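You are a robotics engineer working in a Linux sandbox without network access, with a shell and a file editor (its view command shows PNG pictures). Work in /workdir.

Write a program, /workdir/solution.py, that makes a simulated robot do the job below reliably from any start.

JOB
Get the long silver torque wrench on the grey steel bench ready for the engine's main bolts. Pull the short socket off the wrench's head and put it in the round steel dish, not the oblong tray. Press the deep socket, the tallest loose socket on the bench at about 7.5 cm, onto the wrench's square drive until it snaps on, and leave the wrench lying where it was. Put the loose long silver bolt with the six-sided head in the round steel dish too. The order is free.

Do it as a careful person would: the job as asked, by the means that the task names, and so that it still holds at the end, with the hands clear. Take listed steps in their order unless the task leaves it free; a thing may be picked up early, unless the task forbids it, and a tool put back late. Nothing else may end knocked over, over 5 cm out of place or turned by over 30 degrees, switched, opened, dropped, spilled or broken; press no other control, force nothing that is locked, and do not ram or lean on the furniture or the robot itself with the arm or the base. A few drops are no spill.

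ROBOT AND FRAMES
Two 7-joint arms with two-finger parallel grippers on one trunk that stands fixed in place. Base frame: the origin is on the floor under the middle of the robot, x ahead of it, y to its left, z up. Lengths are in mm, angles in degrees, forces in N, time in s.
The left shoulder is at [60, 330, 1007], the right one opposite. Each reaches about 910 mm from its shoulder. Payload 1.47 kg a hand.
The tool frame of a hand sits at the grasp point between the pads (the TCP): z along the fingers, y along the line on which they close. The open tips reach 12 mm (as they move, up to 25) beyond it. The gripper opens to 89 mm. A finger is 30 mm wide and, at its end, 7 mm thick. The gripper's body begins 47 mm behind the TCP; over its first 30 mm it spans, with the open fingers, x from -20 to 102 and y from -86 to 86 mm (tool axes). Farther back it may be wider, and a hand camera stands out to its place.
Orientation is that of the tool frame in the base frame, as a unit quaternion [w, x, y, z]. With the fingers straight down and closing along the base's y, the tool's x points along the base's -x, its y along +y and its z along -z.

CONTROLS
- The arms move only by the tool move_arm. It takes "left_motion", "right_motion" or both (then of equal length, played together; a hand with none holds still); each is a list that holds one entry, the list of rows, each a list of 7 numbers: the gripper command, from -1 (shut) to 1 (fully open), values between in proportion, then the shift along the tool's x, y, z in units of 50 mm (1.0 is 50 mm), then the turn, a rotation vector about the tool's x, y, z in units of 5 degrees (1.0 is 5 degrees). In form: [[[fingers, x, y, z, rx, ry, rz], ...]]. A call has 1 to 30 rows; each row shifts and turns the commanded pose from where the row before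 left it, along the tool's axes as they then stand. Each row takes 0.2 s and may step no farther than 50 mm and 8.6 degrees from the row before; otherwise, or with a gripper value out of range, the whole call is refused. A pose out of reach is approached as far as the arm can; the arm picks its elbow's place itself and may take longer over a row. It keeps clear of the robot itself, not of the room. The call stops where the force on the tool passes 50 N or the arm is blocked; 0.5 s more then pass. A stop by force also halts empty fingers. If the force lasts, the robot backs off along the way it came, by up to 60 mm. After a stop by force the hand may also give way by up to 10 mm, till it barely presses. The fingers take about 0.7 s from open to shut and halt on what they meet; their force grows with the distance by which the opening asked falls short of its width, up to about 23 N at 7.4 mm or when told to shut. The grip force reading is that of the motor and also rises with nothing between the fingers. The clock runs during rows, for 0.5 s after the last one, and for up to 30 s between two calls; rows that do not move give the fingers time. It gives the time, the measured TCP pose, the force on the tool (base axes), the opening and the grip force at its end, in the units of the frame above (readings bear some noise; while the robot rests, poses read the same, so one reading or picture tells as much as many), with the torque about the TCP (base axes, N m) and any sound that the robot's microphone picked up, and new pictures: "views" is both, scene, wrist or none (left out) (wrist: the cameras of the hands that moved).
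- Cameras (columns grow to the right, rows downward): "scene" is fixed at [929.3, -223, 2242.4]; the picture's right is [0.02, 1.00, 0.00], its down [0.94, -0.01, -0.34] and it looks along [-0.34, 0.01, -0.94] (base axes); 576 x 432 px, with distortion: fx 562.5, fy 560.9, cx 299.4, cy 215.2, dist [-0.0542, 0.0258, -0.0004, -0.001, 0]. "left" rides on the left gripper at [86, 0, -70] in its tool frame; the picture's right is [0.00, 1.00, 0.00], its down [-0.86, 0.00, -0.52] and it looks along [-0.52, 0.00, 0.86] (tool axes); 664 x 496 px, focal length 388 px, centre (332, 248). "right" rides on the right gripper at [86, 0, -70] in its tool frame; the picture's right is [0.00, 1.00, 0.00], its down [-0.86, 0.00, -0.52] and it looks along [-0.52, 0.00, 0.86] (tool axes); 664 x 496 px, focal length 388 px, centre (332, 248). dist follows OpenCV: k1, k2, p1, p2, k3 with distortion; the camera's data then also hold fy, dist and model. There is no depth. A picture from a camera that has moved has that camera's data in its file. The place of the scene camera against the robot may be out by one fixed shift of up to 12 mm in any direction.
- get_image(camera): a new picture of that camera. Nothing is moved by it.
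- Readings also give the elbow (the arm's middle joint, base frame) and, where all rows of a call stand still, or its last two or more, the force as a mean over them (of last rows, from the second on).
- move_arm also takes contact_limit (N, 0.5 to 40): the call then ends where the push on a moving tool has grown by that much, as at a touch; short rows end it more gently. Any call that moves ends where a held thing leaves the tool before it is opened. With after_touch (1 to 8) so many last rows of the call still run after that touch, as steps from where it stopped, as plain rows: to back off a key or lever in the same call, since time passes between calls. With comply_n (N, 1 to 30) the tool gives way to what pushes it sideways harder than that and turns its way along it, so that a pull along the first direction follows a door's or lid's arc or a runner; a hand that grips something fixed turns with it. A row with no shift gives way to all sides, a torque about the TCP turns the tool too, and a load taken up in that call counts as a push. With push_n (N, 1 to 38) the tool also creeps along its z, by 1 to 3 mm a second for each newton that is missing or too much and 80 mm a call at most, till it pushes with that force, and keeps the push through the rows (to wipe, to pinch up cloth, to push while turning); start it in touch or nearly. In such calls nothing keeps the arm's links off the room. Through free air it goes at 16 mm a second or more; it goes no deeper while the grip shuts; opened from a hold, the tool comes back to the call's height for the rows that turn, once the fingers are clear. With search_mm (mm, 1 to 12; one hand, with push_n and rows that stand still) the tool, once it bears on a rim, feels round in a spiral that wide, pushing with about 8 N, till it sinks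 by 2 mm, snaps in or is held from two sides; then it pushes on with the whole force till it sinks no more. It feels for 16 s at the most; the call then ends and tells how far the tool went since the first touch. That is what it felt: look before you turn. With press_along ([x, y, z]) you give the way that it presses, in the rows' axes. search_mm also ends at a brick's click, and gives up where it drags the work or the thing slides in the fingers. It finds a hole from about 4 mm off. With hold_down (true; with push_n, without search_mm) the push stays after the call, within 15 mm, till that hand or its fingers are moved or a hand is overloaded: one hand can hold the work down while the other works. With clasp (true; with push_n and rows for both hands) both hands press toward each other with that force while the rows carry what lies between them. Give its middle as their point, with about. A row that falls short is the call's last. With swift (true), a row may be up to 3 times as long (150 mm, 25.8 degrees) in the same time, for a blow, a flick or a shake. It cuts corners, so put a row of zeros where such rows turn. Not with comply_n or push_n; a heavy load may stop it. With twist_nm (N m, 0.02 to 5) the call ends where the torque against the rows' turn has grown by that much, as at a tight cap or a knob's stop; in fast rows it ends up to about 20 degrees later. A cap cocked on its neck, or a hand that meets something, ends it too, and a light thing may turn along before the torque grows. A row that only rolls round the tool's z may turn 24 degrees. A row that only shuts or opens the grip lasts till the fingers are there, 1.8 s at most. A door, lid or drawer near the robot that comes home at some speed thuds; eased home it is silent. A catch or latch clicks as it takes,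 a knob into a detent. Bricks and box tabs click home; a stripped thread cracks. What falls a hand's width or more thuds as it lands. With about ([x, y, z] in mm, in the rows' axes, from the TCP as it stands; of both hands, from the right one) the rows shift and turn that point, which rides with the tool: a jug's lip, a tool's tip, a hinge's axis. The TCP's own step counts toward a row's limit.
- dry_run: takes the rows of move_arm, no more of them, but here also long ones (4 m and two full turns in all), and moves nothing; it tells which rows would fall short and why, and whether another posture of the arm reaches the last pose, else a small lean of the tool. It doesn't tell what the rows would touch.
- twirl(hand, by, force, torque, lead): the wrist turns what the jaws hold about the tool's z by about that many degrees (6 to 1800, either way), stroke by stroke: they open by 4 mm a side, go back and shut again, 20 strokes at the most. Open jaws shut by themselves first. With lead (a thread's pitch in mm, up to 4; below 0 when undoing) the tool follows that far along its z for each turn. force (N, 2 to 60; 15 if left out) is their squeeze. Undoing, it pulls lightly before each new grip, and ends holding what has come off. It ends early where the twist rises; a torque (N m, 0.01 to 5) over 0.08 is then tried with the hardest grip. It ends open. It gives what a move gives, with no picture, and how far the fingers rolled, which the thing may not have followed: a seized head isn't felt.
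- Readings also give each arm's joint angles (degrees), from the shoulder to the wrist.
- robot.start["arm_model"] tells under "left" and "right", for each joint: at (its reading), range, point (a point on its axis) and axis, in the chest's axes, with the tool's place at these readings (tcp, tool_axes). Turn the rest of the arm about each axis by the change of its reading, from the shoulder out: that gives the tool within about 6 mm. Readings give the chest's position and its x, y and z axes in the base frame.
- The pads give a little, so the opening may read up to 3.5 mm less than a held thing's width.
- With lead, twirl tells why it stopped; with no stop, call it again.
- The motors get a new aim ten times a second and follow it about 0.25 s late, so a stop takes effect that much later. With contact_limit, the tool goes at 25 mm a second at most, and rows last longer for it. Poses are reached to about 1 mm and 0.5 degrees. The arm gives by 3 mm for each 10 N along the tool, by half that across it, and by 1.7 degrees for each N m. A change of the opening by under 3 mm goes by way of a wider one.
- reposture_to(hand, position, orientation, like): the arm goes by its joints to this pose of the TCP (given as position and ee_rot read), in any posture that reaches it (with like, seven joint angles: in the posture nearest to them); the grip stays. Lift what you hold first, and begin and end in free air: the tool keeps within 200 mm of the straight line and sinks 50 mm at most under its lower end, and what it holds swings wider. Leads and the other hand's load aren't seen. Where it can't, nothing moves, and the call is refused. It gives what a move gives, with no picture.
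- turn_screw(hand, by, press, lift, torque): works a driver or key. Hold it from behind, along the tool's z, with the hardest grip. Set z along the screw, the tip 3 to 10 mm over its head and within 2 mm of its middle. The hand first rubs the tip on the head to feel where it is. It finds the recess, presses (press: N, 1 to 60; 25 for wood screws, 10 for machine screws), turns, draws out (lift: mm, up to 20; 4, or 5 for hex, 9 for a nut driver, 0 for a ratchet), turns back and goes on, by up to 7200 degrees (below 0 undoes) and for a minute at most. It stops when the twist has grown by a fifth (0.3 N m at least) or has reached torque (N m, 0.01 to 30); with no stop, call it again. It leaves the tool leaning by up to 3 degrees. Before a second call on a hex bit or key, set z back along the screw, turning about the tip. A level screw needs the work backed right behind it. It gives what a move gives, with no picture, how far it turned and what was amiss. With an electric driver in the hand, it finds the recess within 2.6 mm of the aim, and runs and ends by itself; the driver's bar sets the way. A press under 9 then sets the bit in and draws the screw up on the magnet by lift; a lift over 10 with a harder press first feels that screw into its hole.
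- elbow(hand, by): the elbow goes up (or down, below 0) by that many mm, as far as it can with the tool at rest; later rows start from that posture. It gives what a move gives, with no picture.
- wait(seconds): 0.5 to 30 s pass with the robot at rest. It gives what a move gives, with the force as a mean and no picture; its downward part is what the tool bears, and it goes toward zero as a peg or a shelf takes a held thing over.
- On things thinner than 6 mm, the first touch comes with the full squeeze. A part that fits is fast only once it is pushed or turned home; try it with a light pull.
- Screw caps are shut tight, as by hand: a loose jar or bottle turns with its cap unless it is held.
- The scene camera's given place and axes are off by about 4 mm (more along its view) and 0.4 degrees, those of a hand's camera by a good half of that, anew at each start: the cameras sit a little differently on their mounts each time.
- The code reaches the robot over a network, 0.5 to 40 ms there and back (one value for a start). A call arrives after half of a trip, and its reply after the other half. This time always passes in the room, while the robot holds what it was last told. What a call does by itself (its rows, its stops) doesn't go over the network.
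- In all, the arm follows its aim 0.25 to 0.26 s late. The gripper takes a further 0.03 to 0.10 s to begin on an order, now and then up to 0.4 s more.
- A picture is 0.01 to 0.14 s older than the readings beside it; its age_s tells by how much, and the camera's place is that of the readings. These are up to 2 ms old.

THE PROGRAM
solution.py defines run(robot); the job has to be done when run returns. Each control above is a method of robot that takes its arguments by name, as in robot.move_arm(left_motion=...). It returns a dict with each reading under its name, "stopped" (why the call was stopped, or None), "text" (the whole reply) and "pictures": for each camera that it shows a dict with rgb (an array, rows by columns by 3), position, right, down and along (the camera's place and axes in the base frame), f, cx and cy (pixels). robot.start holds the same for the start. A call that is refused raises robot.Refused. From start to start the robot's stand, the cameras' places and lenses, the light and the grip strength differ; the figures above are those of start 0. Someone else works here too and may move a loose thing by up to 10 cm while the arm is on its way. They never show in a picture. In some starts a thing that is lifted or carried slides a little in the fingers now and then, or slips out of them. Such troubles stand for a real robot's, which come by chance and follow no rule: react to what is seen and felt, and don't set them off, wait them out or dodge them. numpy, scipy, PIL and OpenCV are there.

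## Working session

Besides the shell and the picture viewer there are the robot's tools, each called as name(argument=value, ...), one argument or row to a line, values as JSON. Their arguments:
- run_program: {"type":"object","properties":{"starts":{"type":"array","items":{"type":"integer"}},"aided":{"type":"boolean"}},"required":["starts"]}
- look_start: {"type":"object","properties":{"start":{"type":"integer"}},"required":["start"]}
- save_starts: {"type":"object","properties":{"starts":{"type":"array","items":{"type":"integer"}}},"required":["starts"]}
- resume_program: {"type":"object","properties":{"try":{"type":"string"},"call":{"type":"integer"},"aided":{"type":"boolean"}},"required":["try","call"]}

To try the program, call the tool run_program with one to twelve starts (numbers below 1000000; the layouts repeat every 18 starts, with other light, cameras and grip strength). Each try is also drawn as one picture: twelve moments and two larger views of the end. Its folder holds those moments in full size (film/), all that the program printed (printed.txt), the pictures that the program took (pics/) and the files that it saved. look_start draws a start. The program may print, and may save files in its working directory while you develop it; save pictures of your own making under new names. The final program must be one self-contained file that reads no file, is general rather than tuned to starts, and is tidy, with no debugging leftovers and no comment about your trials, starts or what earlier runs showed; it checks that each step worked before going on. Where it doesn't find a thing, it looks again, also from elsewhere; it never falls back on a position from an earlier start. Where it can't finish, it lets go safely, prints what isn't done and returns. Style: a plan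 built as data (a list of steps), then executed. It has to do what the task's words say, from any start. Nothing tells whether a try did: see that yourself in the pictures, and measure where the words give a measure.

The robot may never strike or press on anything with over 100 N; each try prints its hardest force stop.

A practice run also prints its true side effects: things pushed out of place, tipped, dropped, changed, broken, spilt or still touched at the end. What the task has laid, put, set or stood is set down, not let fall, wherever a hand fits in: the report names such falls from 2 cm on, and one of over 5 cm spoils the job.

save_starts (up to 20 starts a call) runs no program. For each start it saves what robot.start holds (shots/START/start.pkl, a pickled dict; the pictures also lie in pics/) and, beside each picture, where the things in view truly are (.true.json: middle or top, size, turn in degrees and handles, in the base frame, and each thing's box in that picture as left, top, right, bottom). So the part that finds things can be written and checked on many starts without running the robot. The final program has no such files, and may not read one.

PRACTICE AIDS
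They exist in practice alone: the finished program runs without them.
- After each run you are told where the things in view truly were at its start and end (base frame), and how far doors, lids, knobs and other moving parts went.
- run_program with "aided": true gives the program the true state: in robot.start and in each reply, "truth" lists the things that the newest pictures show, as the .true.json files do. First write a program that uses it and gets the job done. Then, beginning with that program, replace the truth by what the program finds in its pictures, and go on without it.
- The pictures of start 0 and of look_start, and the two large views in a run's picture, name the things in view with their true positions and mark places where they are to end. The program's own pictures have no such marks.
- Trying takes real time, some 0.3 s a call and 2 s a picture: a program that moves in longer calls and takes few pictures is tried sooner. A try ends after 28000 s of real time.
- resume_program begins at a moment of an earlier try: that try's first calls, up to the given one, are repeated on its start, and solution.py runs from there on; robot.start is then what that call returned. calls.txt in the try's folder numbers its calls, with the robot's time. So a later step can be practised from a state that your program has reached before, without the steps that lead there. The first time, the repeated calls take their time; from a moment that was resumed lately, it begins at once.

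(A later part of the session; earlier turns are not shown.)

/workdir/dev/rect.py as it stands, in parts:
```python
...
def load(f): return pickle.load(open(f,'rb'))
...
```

View /workdir/runs/030_start211/film.png

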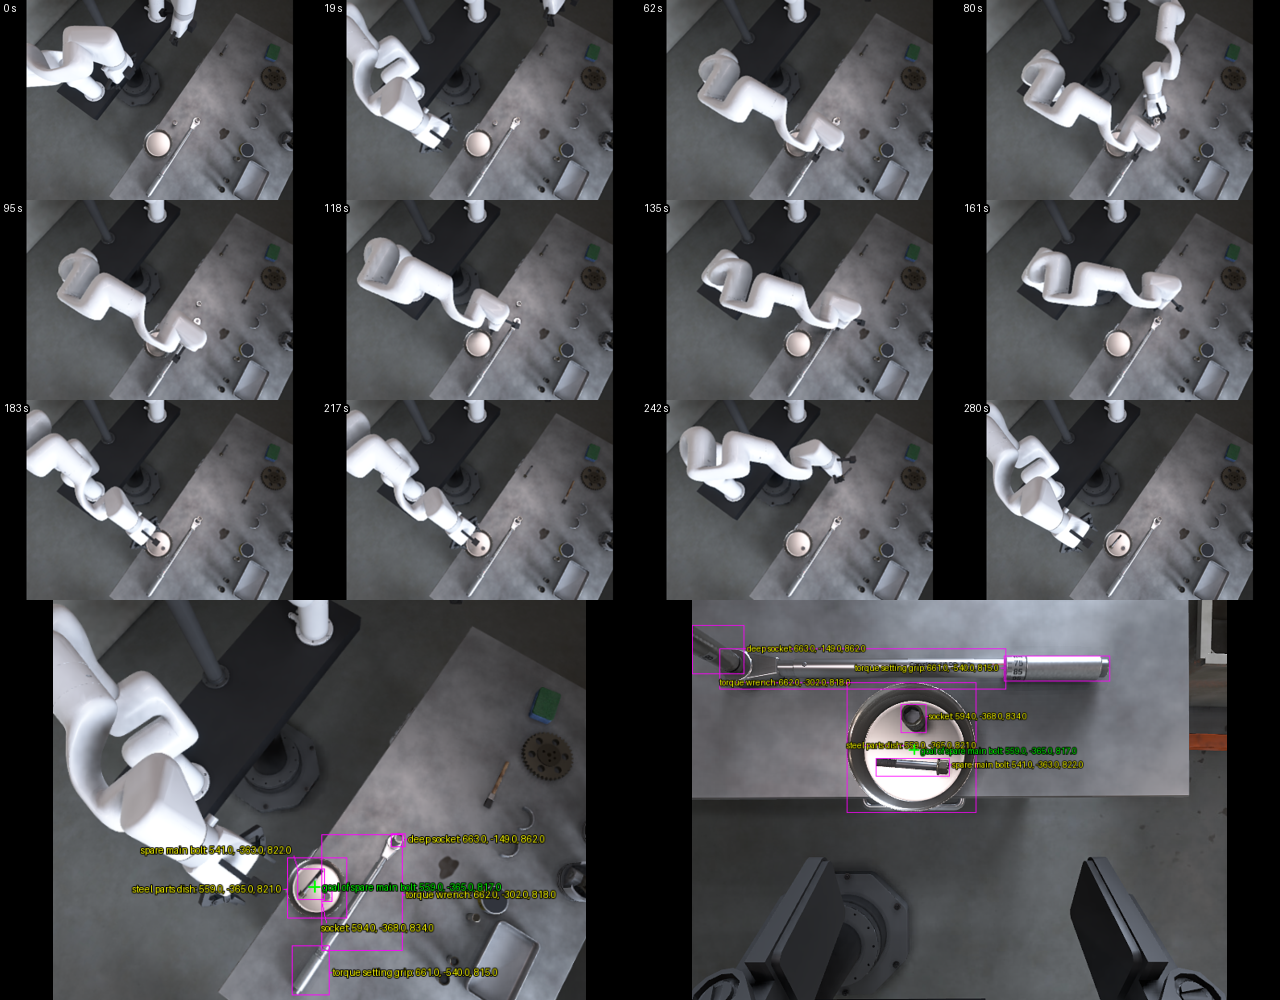

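run_program(
  starts=[3013,3114,3215,3316,3417,3518,3619,3720,3821,3922,4023,4124],
  aided=false,
)

```text
start 3013: the program ran to its end; ended at 264 s after 134 calls; force stops 0; side effects: none; picture: runs/031_start3013/film.png
truly, at the start (base frame, mm): torque wrench middle [660.0, -253.0, 818.0], turned -90.0 degrees; spare main bolt middle [569.0, 362.0, 808.0], turned 0.0 degrees; steel parts dish middle [559.0, -315.0, 821.0], turned -90.0 degrees; socket middle [660.0, -100.0, 845.0], turned -90.0 degrees; deep socket middle [570.0, -180.0, 837.0], turned -90.0 degrees
truly, at the end (base frame, mm): torque wrench middle [667.0, -248.0, 818.0], turned -91.0 degrees; spare main bolt middle [543.0, -316.0, 822.0], turned -179.0 degrees; steel parts dish middle [559.0, -315.0, 821.0], turned -90.0 degrees; socket middle [595.0, -313.0, 834.0], turned -111.0 degrees; torque setting grip middle [664.0, -486.0, 815.0], turned to 200.1 degrees (shut 0.0, open 300.0)
truly, parts that move: torque setting grip turns from 0 (shut) to 300 (open) degrees: 200 at the start, 200 to 200.2 on the way, 200.1 at the end; fastener drawer slides from 0 (shut) to 360 (open) mm: 0 at the start, 0 to 0 on the way, 0 at the end; gasket drawer slides from 0 (shut) to 360 (open) mm: 0 at the start, 0 to 0 on the way, 0 at the end; ratchet reverse lever turns from -25 (shut) to 25 (open) degrees: -25 at the start, -25 to -25 on the way, -25 at the end
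All done.

start 3114: the program ran to its end; ended at 265 s after 138 calls; force stops 0; side effects: none; picture: runs/031_start3114/film.png
truly, at the start (base frame, mm): torque wrench middle [660.0, -353.0, 818.0], turned -90.0 degrees; spare main bolt middle [569.0, 262.0, 808.0], turned 0.0 degrees; steel parts dish middle [559.0, -415.0, 821.0], turned -90.0 degrees; deep socket middle [570.0, -280.0, 837.0], turned -90.0 degrees
truly, at the end (base frame, mm): torque wrench middle [664.0, -352.0, 818.0], turned -91.0 degrees; spare main bolt middle [547.0, -414.0, 822.0], turned 170.0 degrees; steel parts dish middle [559.0, -415.0, 821.0], turned -90.0 degrees; socket middle [596.0, -420.0, 826.0], turned -101.0 degrees; deep socket middle [665.0, -199.0, 862.0], turned -78.0 degrees; torque setting grip middle [661.0, -590.0, 815.0], turned to 200.2 degrees (shut 0.0, open 300.0)
truly, parts that move: torque setting grip turns from 0 (shut) to 300 (open) degrees: 200 at the start, 200 to 200.4 on the way, 200.2 at the end; fastener drawer slides from 0 (shut) to 360 (open) mm: 0 at the start, 0 to 0 on the way, 0 at the end; gasket drawer slides from 0 (shut) to 360 (open) mm: 0 at the start, 0 to 0 on the way, 0 at the end
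Setback in 'put the short socket in the dish': the thing in the right hand slipped out
All done.

start 3215: the program ran to its end; ended at 265 s after 136 calls; force stops 0; side effects: none; picture: runs/031_start3215/film.png
truly, at the start (base frame, mm): torque wrench middle [660.0, -253.0, 818.0], turned -90.0 degrees; spare main bolt middle [569.0, 362.0, 808.0], turned 0.0 degrees; steel parts dish middle [559.0, -315.0, 821.0], turned -90.0 degrees; socket middle [660.0, -100.0, 845.0], turned -90.0 degrees; deep socket middle [570.0, -180.0, 837.0], turned -90.0 degrees; paste brush middle [820.0, 212.0, 805.0], turned -85.0 degrees
truly, at the end (base frame, mm): torque wrench middle [665.0, -252.0, 818.0], turned -91.0 degrees; spare main bolt middle [544.0, -319.0, 822.0], turned -177.0 degrees; steel parts dish middle [559.0, -315.0, 821.0], turned -90.0 degrees; socket middle [592.0, -313.0, 834.0], turned -113.0 degrees; torque setting grip middle [662.0, -490.0, 815.0], turned to 200.1 degrees (shut 0.0, open 300.0); deep socket middle [667.0, -99.0, 862.0], turned -84.0 degrees
truly, parts that move: torque setting grip turns from 0 (shut) to 300 (open) degrees: 200 at the start, 200 to 200.2 on the way, 200.1 at the end; fastener drawer slides from 0 (shut) to 360 (open) mm: 0 at the start, 0 to 0 on the way, 0 at the end; gasket drawer slides from 0 (shut) to 360 (open) mm: 0 at the start, 0 to 0 on the way, 0 at the end; ratchet reverse lever turns from -25 (shut) to 25 (open) degrees: -25 at the start, -25 to -25 on the way, -25 at the end
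All done.

start 3316: the program ran to its end; ended at 270 s after 141 calls; force stops 0; side effects: none; picture: runs/031_start3316/film.png
truly, at the start (base frame, mm): torque wrench middle [660.0, -253.0, 818.0], turned -90.0 degrees; spare main bolt middle [569.0, 362.0, 808.0], turned 0.0 degrees; steel parts dish middle [559.0, -315.0, 821.0], turned -90.0 degrees; deep socket middle [570.0, -180.0, 837.0], turned -90.0 degrees; socket middle [660.0, -100.0, 845.0], turned -90.0 degrees
truly, at the end (base frame, mm): torque wrench middle [664.0, -251.0, 818.0], turned -90.0 degrees; spare main bolt middle [558.0, -370.0, 822.0], turned 170.0 degrees; steel parts dish middle [572.0, -373.0, 821.0], turned -95.0 degrees; socket middle [607.0, -380.0, 834.0], turned -113.0 degrees; torque setting grip middle [662.0, -489.0, 815.0], turned to 200.1 degrees (shut 0.0, open 300.0); deep socket middle [665.0, -98.0, 862.0], turned -85.0 degrees
truly, parts that move: torque setting grip turns from 0 (shut) to 300 (open) degrees: 200 at the start, 200 to 200.2 on the way, 200.1 at the end; fastener drawer slides from 0 (shut) to 360 (open) mm: 0 at the start, 0 to 0 on the way, 0 at the end; gasket drawer slides from 0 (shut) to 360 (open) mm: 0 at the start, 0 to 0 on the way, 0 at the end
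Setback in 'put the bolt in the dish': the thing in the left hand slipped out
All done.

start 3417: the program ran to its end; ended at 240 s after 124 calls; force stops 0; side effects: none; picture: runs/031_start3417/film.png
truly, at the start (base frame, mm): torque wrench middle [660.0, -303.0, 818.0], turned -90.0 degrees; spare main bolt middle [569.0, 312.0, 808.0], turned 0.0 degrees; steel parts dish middle [559.0, -365.0, 821.0], turned -90.0 degrees; deep socket middle [570.0, -230.0, 837.0], turned -90.0 degrees; socket middle [660.0, -150.0, 845.0], turned -90.0 degrees
truly, at the end (base frame, mm): torque wrench middle [665.0, -303.0, 818.0], turned -91.0 degrees; spare main bolt middle [545.0, -361.0, 822.0], turned -10.0 degrees; steel parts dish middle [559.0, -365.0, 821.0], turned -90.0 degrees; socket middle [595.0, -370.0, 834.0], turned -118.0 degrees; torque setting grip middle [662.0, -540.0, 815.0], turned to 200.2 degrees (shut 0.0, open 300.0); deep socket middle [668.0, -150.0, 862.0], turned -89.0 degrees
truly, parts that move: torque setting grip turns from 0 (shut) to 300 (open) degrees: 200 at the start, 200 to 200.2 on the way, 200.2 at the end; fastener drawer slides from 0 (shut) to 360 (open) mm: 0 at the start, 0 to 0 on the way, 0 at the end; gasket drawer slides from 0 (shut) to 360 (open) mm: 0 at the start, 0 to 0 on the way, 0 at the end
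All done.

start 3518: the program ran to its end; ended at 235 s after 121 calls; force stops 0; side effects: none; picture: runs/031_start3518/film.png
truly, at the start (base frame, mm): torque wrench middle [660.0, -303.0, 818.0], turned -90.0 degrees; spare main bolt middle [569.0, 312.0, 808.0], turned 0.0 degrees; steel parts dish middle [559.0, -365.0, 821.0], turned -90.0 degrees; deep socket middle [570.0, -230.0, 837.0], turned -90.0 degrees; socket middle [660.0, -150.0, 845.0], turned -90.0 degrees
truly, at the end (base frame, mm): torque wrench middle [664.0, -301.0, 818.0], turned -90.0 degrees; spare main bolt middle [543.0, -365.0, 822.0], turned 175.0 degrees; steel parts dish middle [559.0, -365.0, 821.0], turned -90.0 degrees; socket middle [592.0, -367.0, 826.0], turned -95.0 degrees; torque setting grip middle [662.0, -539.0, 815.0], turned to 200.2 degrees (shut 0.0, open 300.0); deep socket middle [665.0, -148.0, 862.0], turned -89.0 degrees
truly, parts that move: torque setting grip turns from 0 (shut) to 300 (open) degrees: 200 at the start, 200 to 200.3 on the way, 200.2 at the end; fastener drawer slides from 0 (shut) to 360 (open) mm: 0 at the start, 0 to 0 on the way, 0 at the end; gasket drawer slides from 0 (shut) to 360 (open) mm: 0 at the start, 0 to 0 on the way, 0 at the end
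Setback in 'pull the short socket off the wrench': the thing in the left hand slipped out
All done.

start 3619: the program ran to its end; ended at 263 s after 134 calls; force stops 0; side effects: none; picture: runs/031_start3619/film.png
truly, at the start (base frame, mm): torque wrench middle [660.0, -253.0, 818.0], turned -90.0 degrees; spare main bolt middle [569.0, 362.0, 808.0], turned 0.0 degrees; steel parts dish middle [559.0, -315.0, 821.0], turned -90.0 degrees; deep socket middle [570.0, -180.0, 837.0], turned -90.0 degrees; socket middle [660.0, -100.0, 845.0], turned -90.0 degrees
truly, at the end (base frame, mm): torque wrench middle [664.0, -251.0, 818.0], turned -91.0 degrees; spare main bolt middle [546.0, -318.0, 822.0], turned -178.0 degrees; steel parts dish middle [559.0, -315.0, 821.0], turned -90.0 degrees; socket middle [594.0, -314.0, 834.0], turned -110.0 degrees; torque setting grip middle [662.0, -489.0, 815.0], turned to 200.1 degrees (shut 0.0, open 300.0); deep socket middle [666.0, -98.0, 862.0], turned -85.0 degrees
truly, parts that move: torque setting grip turns from 0 (shut) to 300 (open) degrees: 200 at the start, 200 to 200.2 on the way, 200.1 at the end; fastener drawer slides from 0 (shut) to 360 (open) mm: 0 at the start, 0 to 0 on the way, 0 at the end; gasket drawer slides from 0 (shut) to 360 (open) mm: 0 at the start, 0 to 0 on the way, 0 at the end; ratchet reverse lever turns from -25 (shut) to 25 (open) degrees: -25 at the start, -25 to -25 on the way, -25 at the end
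All done.

start 3720: the program ran to its end; ended at 320 s after 168 calls; force stops 0; side effects: none; picture: runs/031_start3720/film.png
truly, at the start (base frame, mm): torque wrench middle [660.0, -303.0, 818.0], turned -90.0 degrees; spare main bolt middle [569.0, 312.0, 808.0], turned 0.0 degrees; steel parts dish middle [559.0, -365.0, 821.0], turned -90.0 degrees; deep socket middle [570.0, -230.0, 837.0], turned -90.0 degrees; socket middle [660.0, -150.0, 845.0], turned -90.0 degrees
truly, at the end (base frame, mm): torque wrench middle [666.0, -300.0, 818.0], turned -91.0 degrees; spare main bolt middle [541.0, -367.0, 822.0], turned 11.0 degrees; steel parts dish middle [559.0, -365.0, 821.0], turned -90.0 degrees; socket middle [590.0, -366.0, 826.0], turned 85.0 degrees; torque setting grip middle [662.0, -538.0, 815.0], turned to 200.1 degrees (shut 0.0, open 300.0); deep socket middle [668.0, -147.0, 862.0], turned -89.0 degrees
truly, parts that move: torque setting grip turns from 0 (shut) to 300 (open) degrees: 200 at the start, 200 to 200.2 on the way, 200.1 at the end; fastener drawer slides from 0 (shut) to 360 (open) mm: 0 at the start, 0 to 0 on the way, 0 at the end; gasket drawer slides from 0 (shut) to 360 (open) mm: 0 at the start, 0 to 0 on the way, 0 at the end; ratchet reverse lever turns from -25 (shut) to 25 (open) degrees: -25 at the start, -25 to -25 on the way, -25 at the end
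Setback in 'put the short socket in the dish': the thing in the right hand slipped out
Setback in 'put the bolt in the dish': the thing in the right hand slipped out
Setback in 'put the bolt in the dish': the thing in the right hand slipped out
All done.

start 3821: the program ran to its end; ended at 244 s after 125 calls; force stops 0; side effects: none; picture: runs/031_start3821/film.png
truly, at the start (base frame, mm): torque wrench middle [660.0, -303.0, 818.0], turned -90.0 degrees; spare main bolt middle [569.0, 312.0, 808.0], turned 0.0 degrees; steel parts dish middle [559.0, -365.0, 821.0], turned -90.0 degrees; deep socket middle [570.0, -230.0, 837.0], turned -90.0 degrees; socket middle [660.0, -150.0, 845.0], turned -90.0 degrees
truly, at the end (base frame, mm): torque wrench middle [662.0, -303.0, 818.0], turned -90.0 degrees; spare main bolt middle [542.0, -365.0, 822.0], turned 178.0 degrees; steel parts dish middle [559.0, -365.0, 821.0], turned -90.0 degrees; socket middle [593.0, -365.0, 834.0], turned -117.0 degrees; torque setting grip middle [660.0, -541.0, 815.0], turned to 200.1 degrees (shut 0.0, open 300.0); deep socket middle [663.0, -150.0, 862.0], turned -89.0 degrees
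truly, parts that move: torque setting grip turns from 0 (shut) to 300 (open) degrees: 200 at the start, 200 to 200.2 on the way, 200.1 at the end; fastener drawer slides from 0 (shut) to 360 (open) mm: 0 at the start, 0 to 0 on the way, 0 at the end; gasket drawer slides from 0 (shut) to 360 (open) mm: 0 at the start, 0 to 0 on the way, 0 at the end
All done.

start 3922: the program ran to its end; ended at 242 s after 125 calls; force stops 0; side effects: none; picture: runs/031_start3922/film.png
truly, at the start (base frame, mm): torque wrench middle [660.0, -303.0, 818.0], turned -90.0 degrees; spare main bolt middle [569.0, 312.0, 808.0], turned 0.0 degrees; steel parts dish middle [559.0, -365.0, 821.0], turned -90.0 degrees; deep socket middle [570.0, -230.0, 837.0], turned -90.0 degrees; socket middle [660.0, -150.0, 845.0], turned -90.0 degrees
truly, at the end (base frame, mm): torque wrench middle [665.0, -301.0, 818.0], turned -91.0 degrees; spare main bolt middle [558.0, -428.0, 822.0], turned -15.0 degrees; steel parts dish middle [573.0, -431.0, 821.0], turned -90.0 degrees; socket middle [606.0, -439.0, 834.0], turned -125.0 degrees; torque setting grip middle [662.0, -539.0, 815.0], turned to 200.1 degrees (shut 0.0, open 300.0); deep socket middle [666.0, -148.0, 862.0], turned -88.0 degrees
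truly, parts that move: torque setting grip turns from 0 (shut) to 300 (open) degrees: 200 at the start, 200 to 200.2 on the way, 200.1 at the end; fastener drawer slides from 0 (shut) to 360 (open) mm: 0 at the start, 0 to 0 on the way, 0 at the end; gasket drawer slides from 0 (shut) to 360 (open) mm: 0 at the start, 0 to 0 on the way, 0 at the end
All done.

start 4023: the program ran to its end; ended at 262 s after 136 calls; force stops 0; side effects: none; picture: runs/031_start4023/film.png
truly, at the start (base frame, mm): torque wrench middle [660.0, -253.0, 818.0], turned -90.0 degrees; spare main bolt middle [569.0, 362.0, 808.0], turned 0.0 degrees; steel parts dish middle [559.0, -315.0, 821.0], turned -90.0 degrees; deep socket middle [570.0, -180.0, 837.0], turned -90.0 degrees; socket middle [660.0, -100.0, 845.0], turned -90.0 degrees; torque setting grip middle [660.0, -491.0, 815.0], turned to 200.0 degrees (shut 0.0, open 300.0)
truly, at the end (base frame, mm): torque wrench middle [664.0, -251.0, 818.0], turned -90.0 degrees; spare main bolt middle [543.0, -313.0, 822.0], turned -1.0 degrees; steel parts dish middle [559.0, -315.0, 821.0], turned -90.0 degrees; socket middle [593.0, -314.0, 834.0], turned -111.0 degrees; torque setting grip middle [662.0, -489.0, 815.0], turned to 200.2 degrees (shut 0.0, open 300.0); deep socket middle [665.0, -98.0, 862.0], turned -84.0 degrees
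truly, parts that move: torque setting grip turns from 0 (shut) to 300 (open) degrees: 200 at the start, 200 to 200.3 on the way, 200.2 at the end; fastener drawer slides from 0 (shut) to 360 (open) mm: 0 at the start, 0 to 0 on the way, 0 at the end; gasket drawer slides from 0 (shut) to 360 (open) mm: 0 at the start, 0 to 0 on the way, 0 at the end
All done.

start 4124: the program ran to its end; ended at 346 s after 180 calls; force stops 0; side effects: none; picture: runs/031_start4124/film.png
truly, at the start (base frame, mm): torque wrench middle [660.0, -303.0, 818.0], turned -90.0 degrees; spare main bolt middle [569.0, 312.0, 808.0], turned 0.0 degrees; steel parts dish middle [559.0, -365.0, 821.0], turned -90.0 degrees; deep socket middle [570.0, -230.0, 837.0], turned -90.0 degrees; socket middle [660.0, -150.0, 845.0], turned -90.0 degrees
truly, at the end (base frame, mm): torque wrench middle [663.0, -300.0, 818.0], turned -90.0 degrees; spare main bolt middle [540.0, -362.0, 822.0], turned 172.0 degrees; steel parts dish middle [559.0, -365.0, 821.0], turned -90.0 degrees; socket middle [593.0, -369.0, 826.0], turned -4.0 degrees; torque setting grip middle [663.0, -538.0, 815.0], turned to 200.2 degrees (shut 0.0, open 300.0); deep socket middle [663.0, -147.0, 862.0], turned -89.0 degrees
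truly, parts that move: torque setting grip turns from 0 (shut) to 300 (open) degrees: 200 at the start, 200 to 200.3 on the way, 200.2 at the end; fastener drawer slides from 0 (shut) to 360 (open) mm: 0 at the start, 0 to 0 on the way, 0 at the end; gasket drawer slides from 0 (shut) to 360 (open) mm: 0 at the start, 0 to 0 on the way, 0 at the end
Setback in 'pull the short socket off the wrench': the thing in the left hand slipped out
Setback in 'put the short socket in the dish': the thing in the right hand slipped out
Setback in 'put the short socket in the dish': the thing in the right hand slipped out
Setback in 'put the bolt in the dish': the thing in the right hand slipped out
Setback in 'put the bolt in the dish': the thing in the right hand slipped out
All done.
```

```bash
cd /workdir; python3 - <<'E'
from PIL import Image, ImageDraw
import glob
o=Image.new('RGB',(1280,780))
fs=sorted(glob.glob('runs/031_start3013/pics/*_right.png'))
a=Image.open(fs[-1]).convert('RGB').resize((508,380)); o.paste(a,(0,0))
b=Image.open(sorted(glob.glob('runs/031_start3013/film/*.png'))[-1]).convert('RGB').resize((608,380)); o.paste(b,(520,0))
for r,run in enumerate(('031_start3316','031_start3922')):
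    for i,f in enumerate(sorted(glob.glob('runs/%s/film/*.png'%run))[1:5]):
        im=Image.open(f).convert('RGB').resize((320,200)); ImageDraw.Draw(im).text((4,4),run[9:]+' '+f.split('_')[-1],fill=(255,255,0)); o.paste(im,(320*i,380+200*r))
o.save('/tmp/o.png')
E
cmp solution.py runs/031_start4124/solution.py && echo same; grep -c "" solution.py; grep -n "#" solution.py | cut -c1-130; grep -n "print(" solution.py; grep -h "force" runs/03[01]_*/printed.txt | head -3
```

```text
same
1066
20:# The robot
29:# The parts
38:# The way of working
81:# ---------------------------------------------------------------------------------------------------- geometry
125:# ------------------------------------------------------------------------------------------------------ shapes
126:# An edge is a point, a direction and a signed radius, which makes it the visible side of a round bar.
242:# ---------------------------------------------------------------------------------------------------- pictures
363:# ------------------------------------------------------------------------------------------------------- hands
517:# --------------------------------------------------------------------------------------------------------- job
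543:    # ---- getting about
620:    # ---- finding things
738:    # ---- handling things
843:    # ---- the short socket comes off
899:    # ---- the deep socket goes on
967:    # ---- things go in the dish
1002:    # ---- after a setback, and at the end
1022:                print(f"Setback in clearing the hands: {setback}")
1055:            print(f"Setback in '{step.text}': {setback}")
1066:    print("Not done: " + "; ".join(undone) if undone else "All done.")
```

View /tmp/o.png

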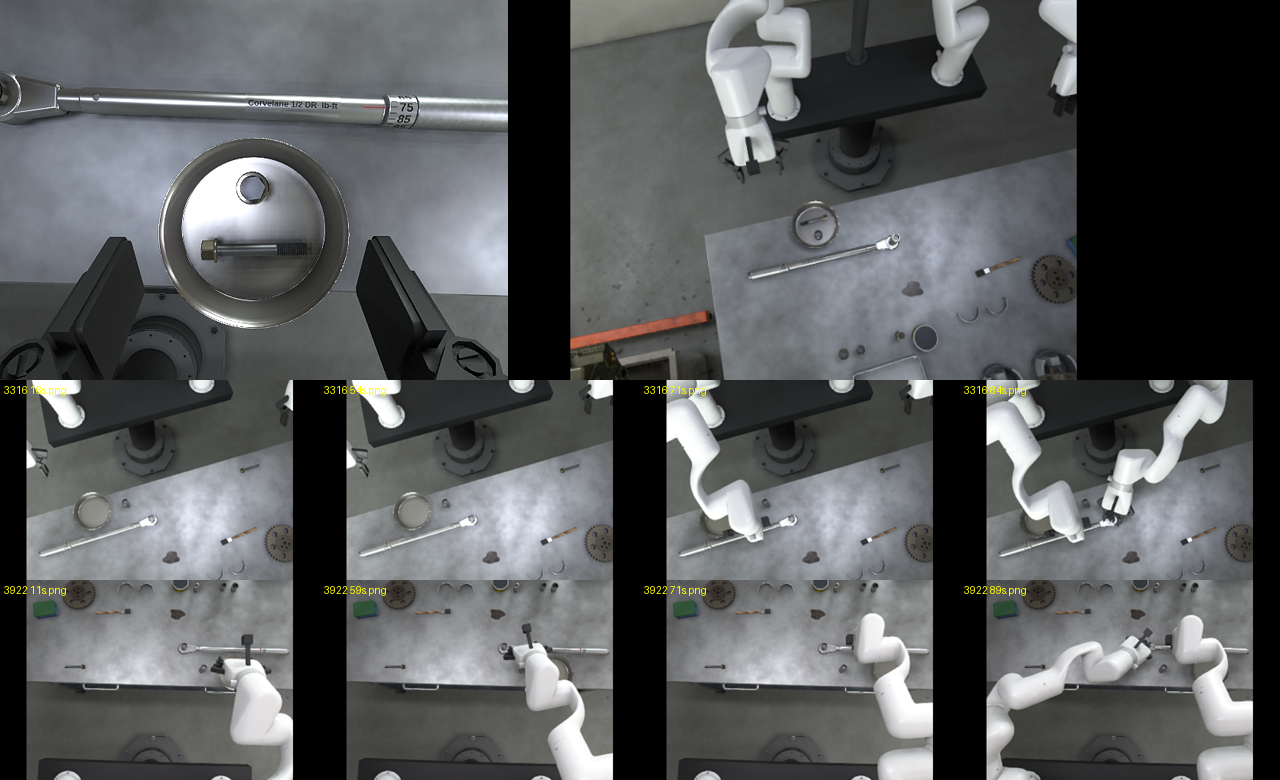

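```bash
cd /workdir; python3 - <<'E'
from PIL import Image
import glob, json, numpy as np
fs=[f for f in sorted(glob.glob('runs/031_start3013/pics/*_right.png')) if np.hypot(*(np.array(json.load(open(f[:-3]+'json'))['position'][:2])-[665,-97]))<25 and json.load(open(f[:-3]+'json'))['position'][2]>1040]
print(fs)
f=fs[-1]; allf=sorted(glob.glob('runs/031_start3013/pics/*_right.png')); g=allf[allf.index(f)+1]
o=Image.new('RGB',(900,336))
for i,x in enumerate((f,g)): o.paste(Image.open(x).convert('RGB').resize((450,336)),(450*i,0))
o.save('/tmp/o.png')
E
cat runs/030_*/printed.txt runs/031_*/printed.txt | grep -c "slipped out"; grep -l "slipped" runs/030_*/printed.txt runs/031_*/printed.txt | wc -l; cat runs/030_*/printed.txt runs/031_*/printed.txt | grep -v "slipped out" | sort | uniq -c
```

```text
['runs/031_start3013/pics/023_right.png', 'runs/031_start3013/pics/060_right.png', 'runs/031_start3013/pics/064_right.png', 'runs/031_start3013/pics/092_right.png']
16
7
     24 All done.
```

View /tmp/o.png

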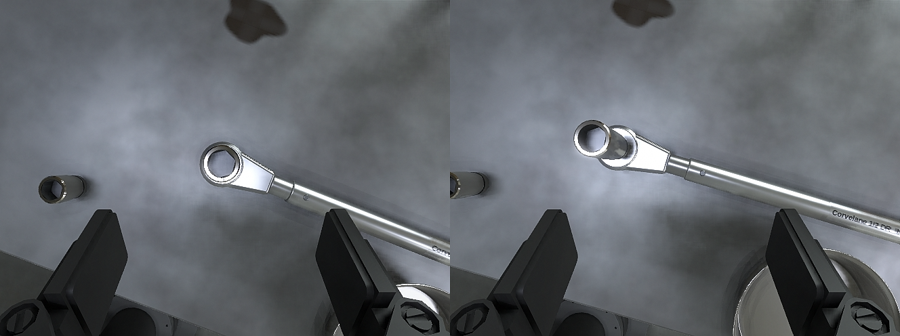

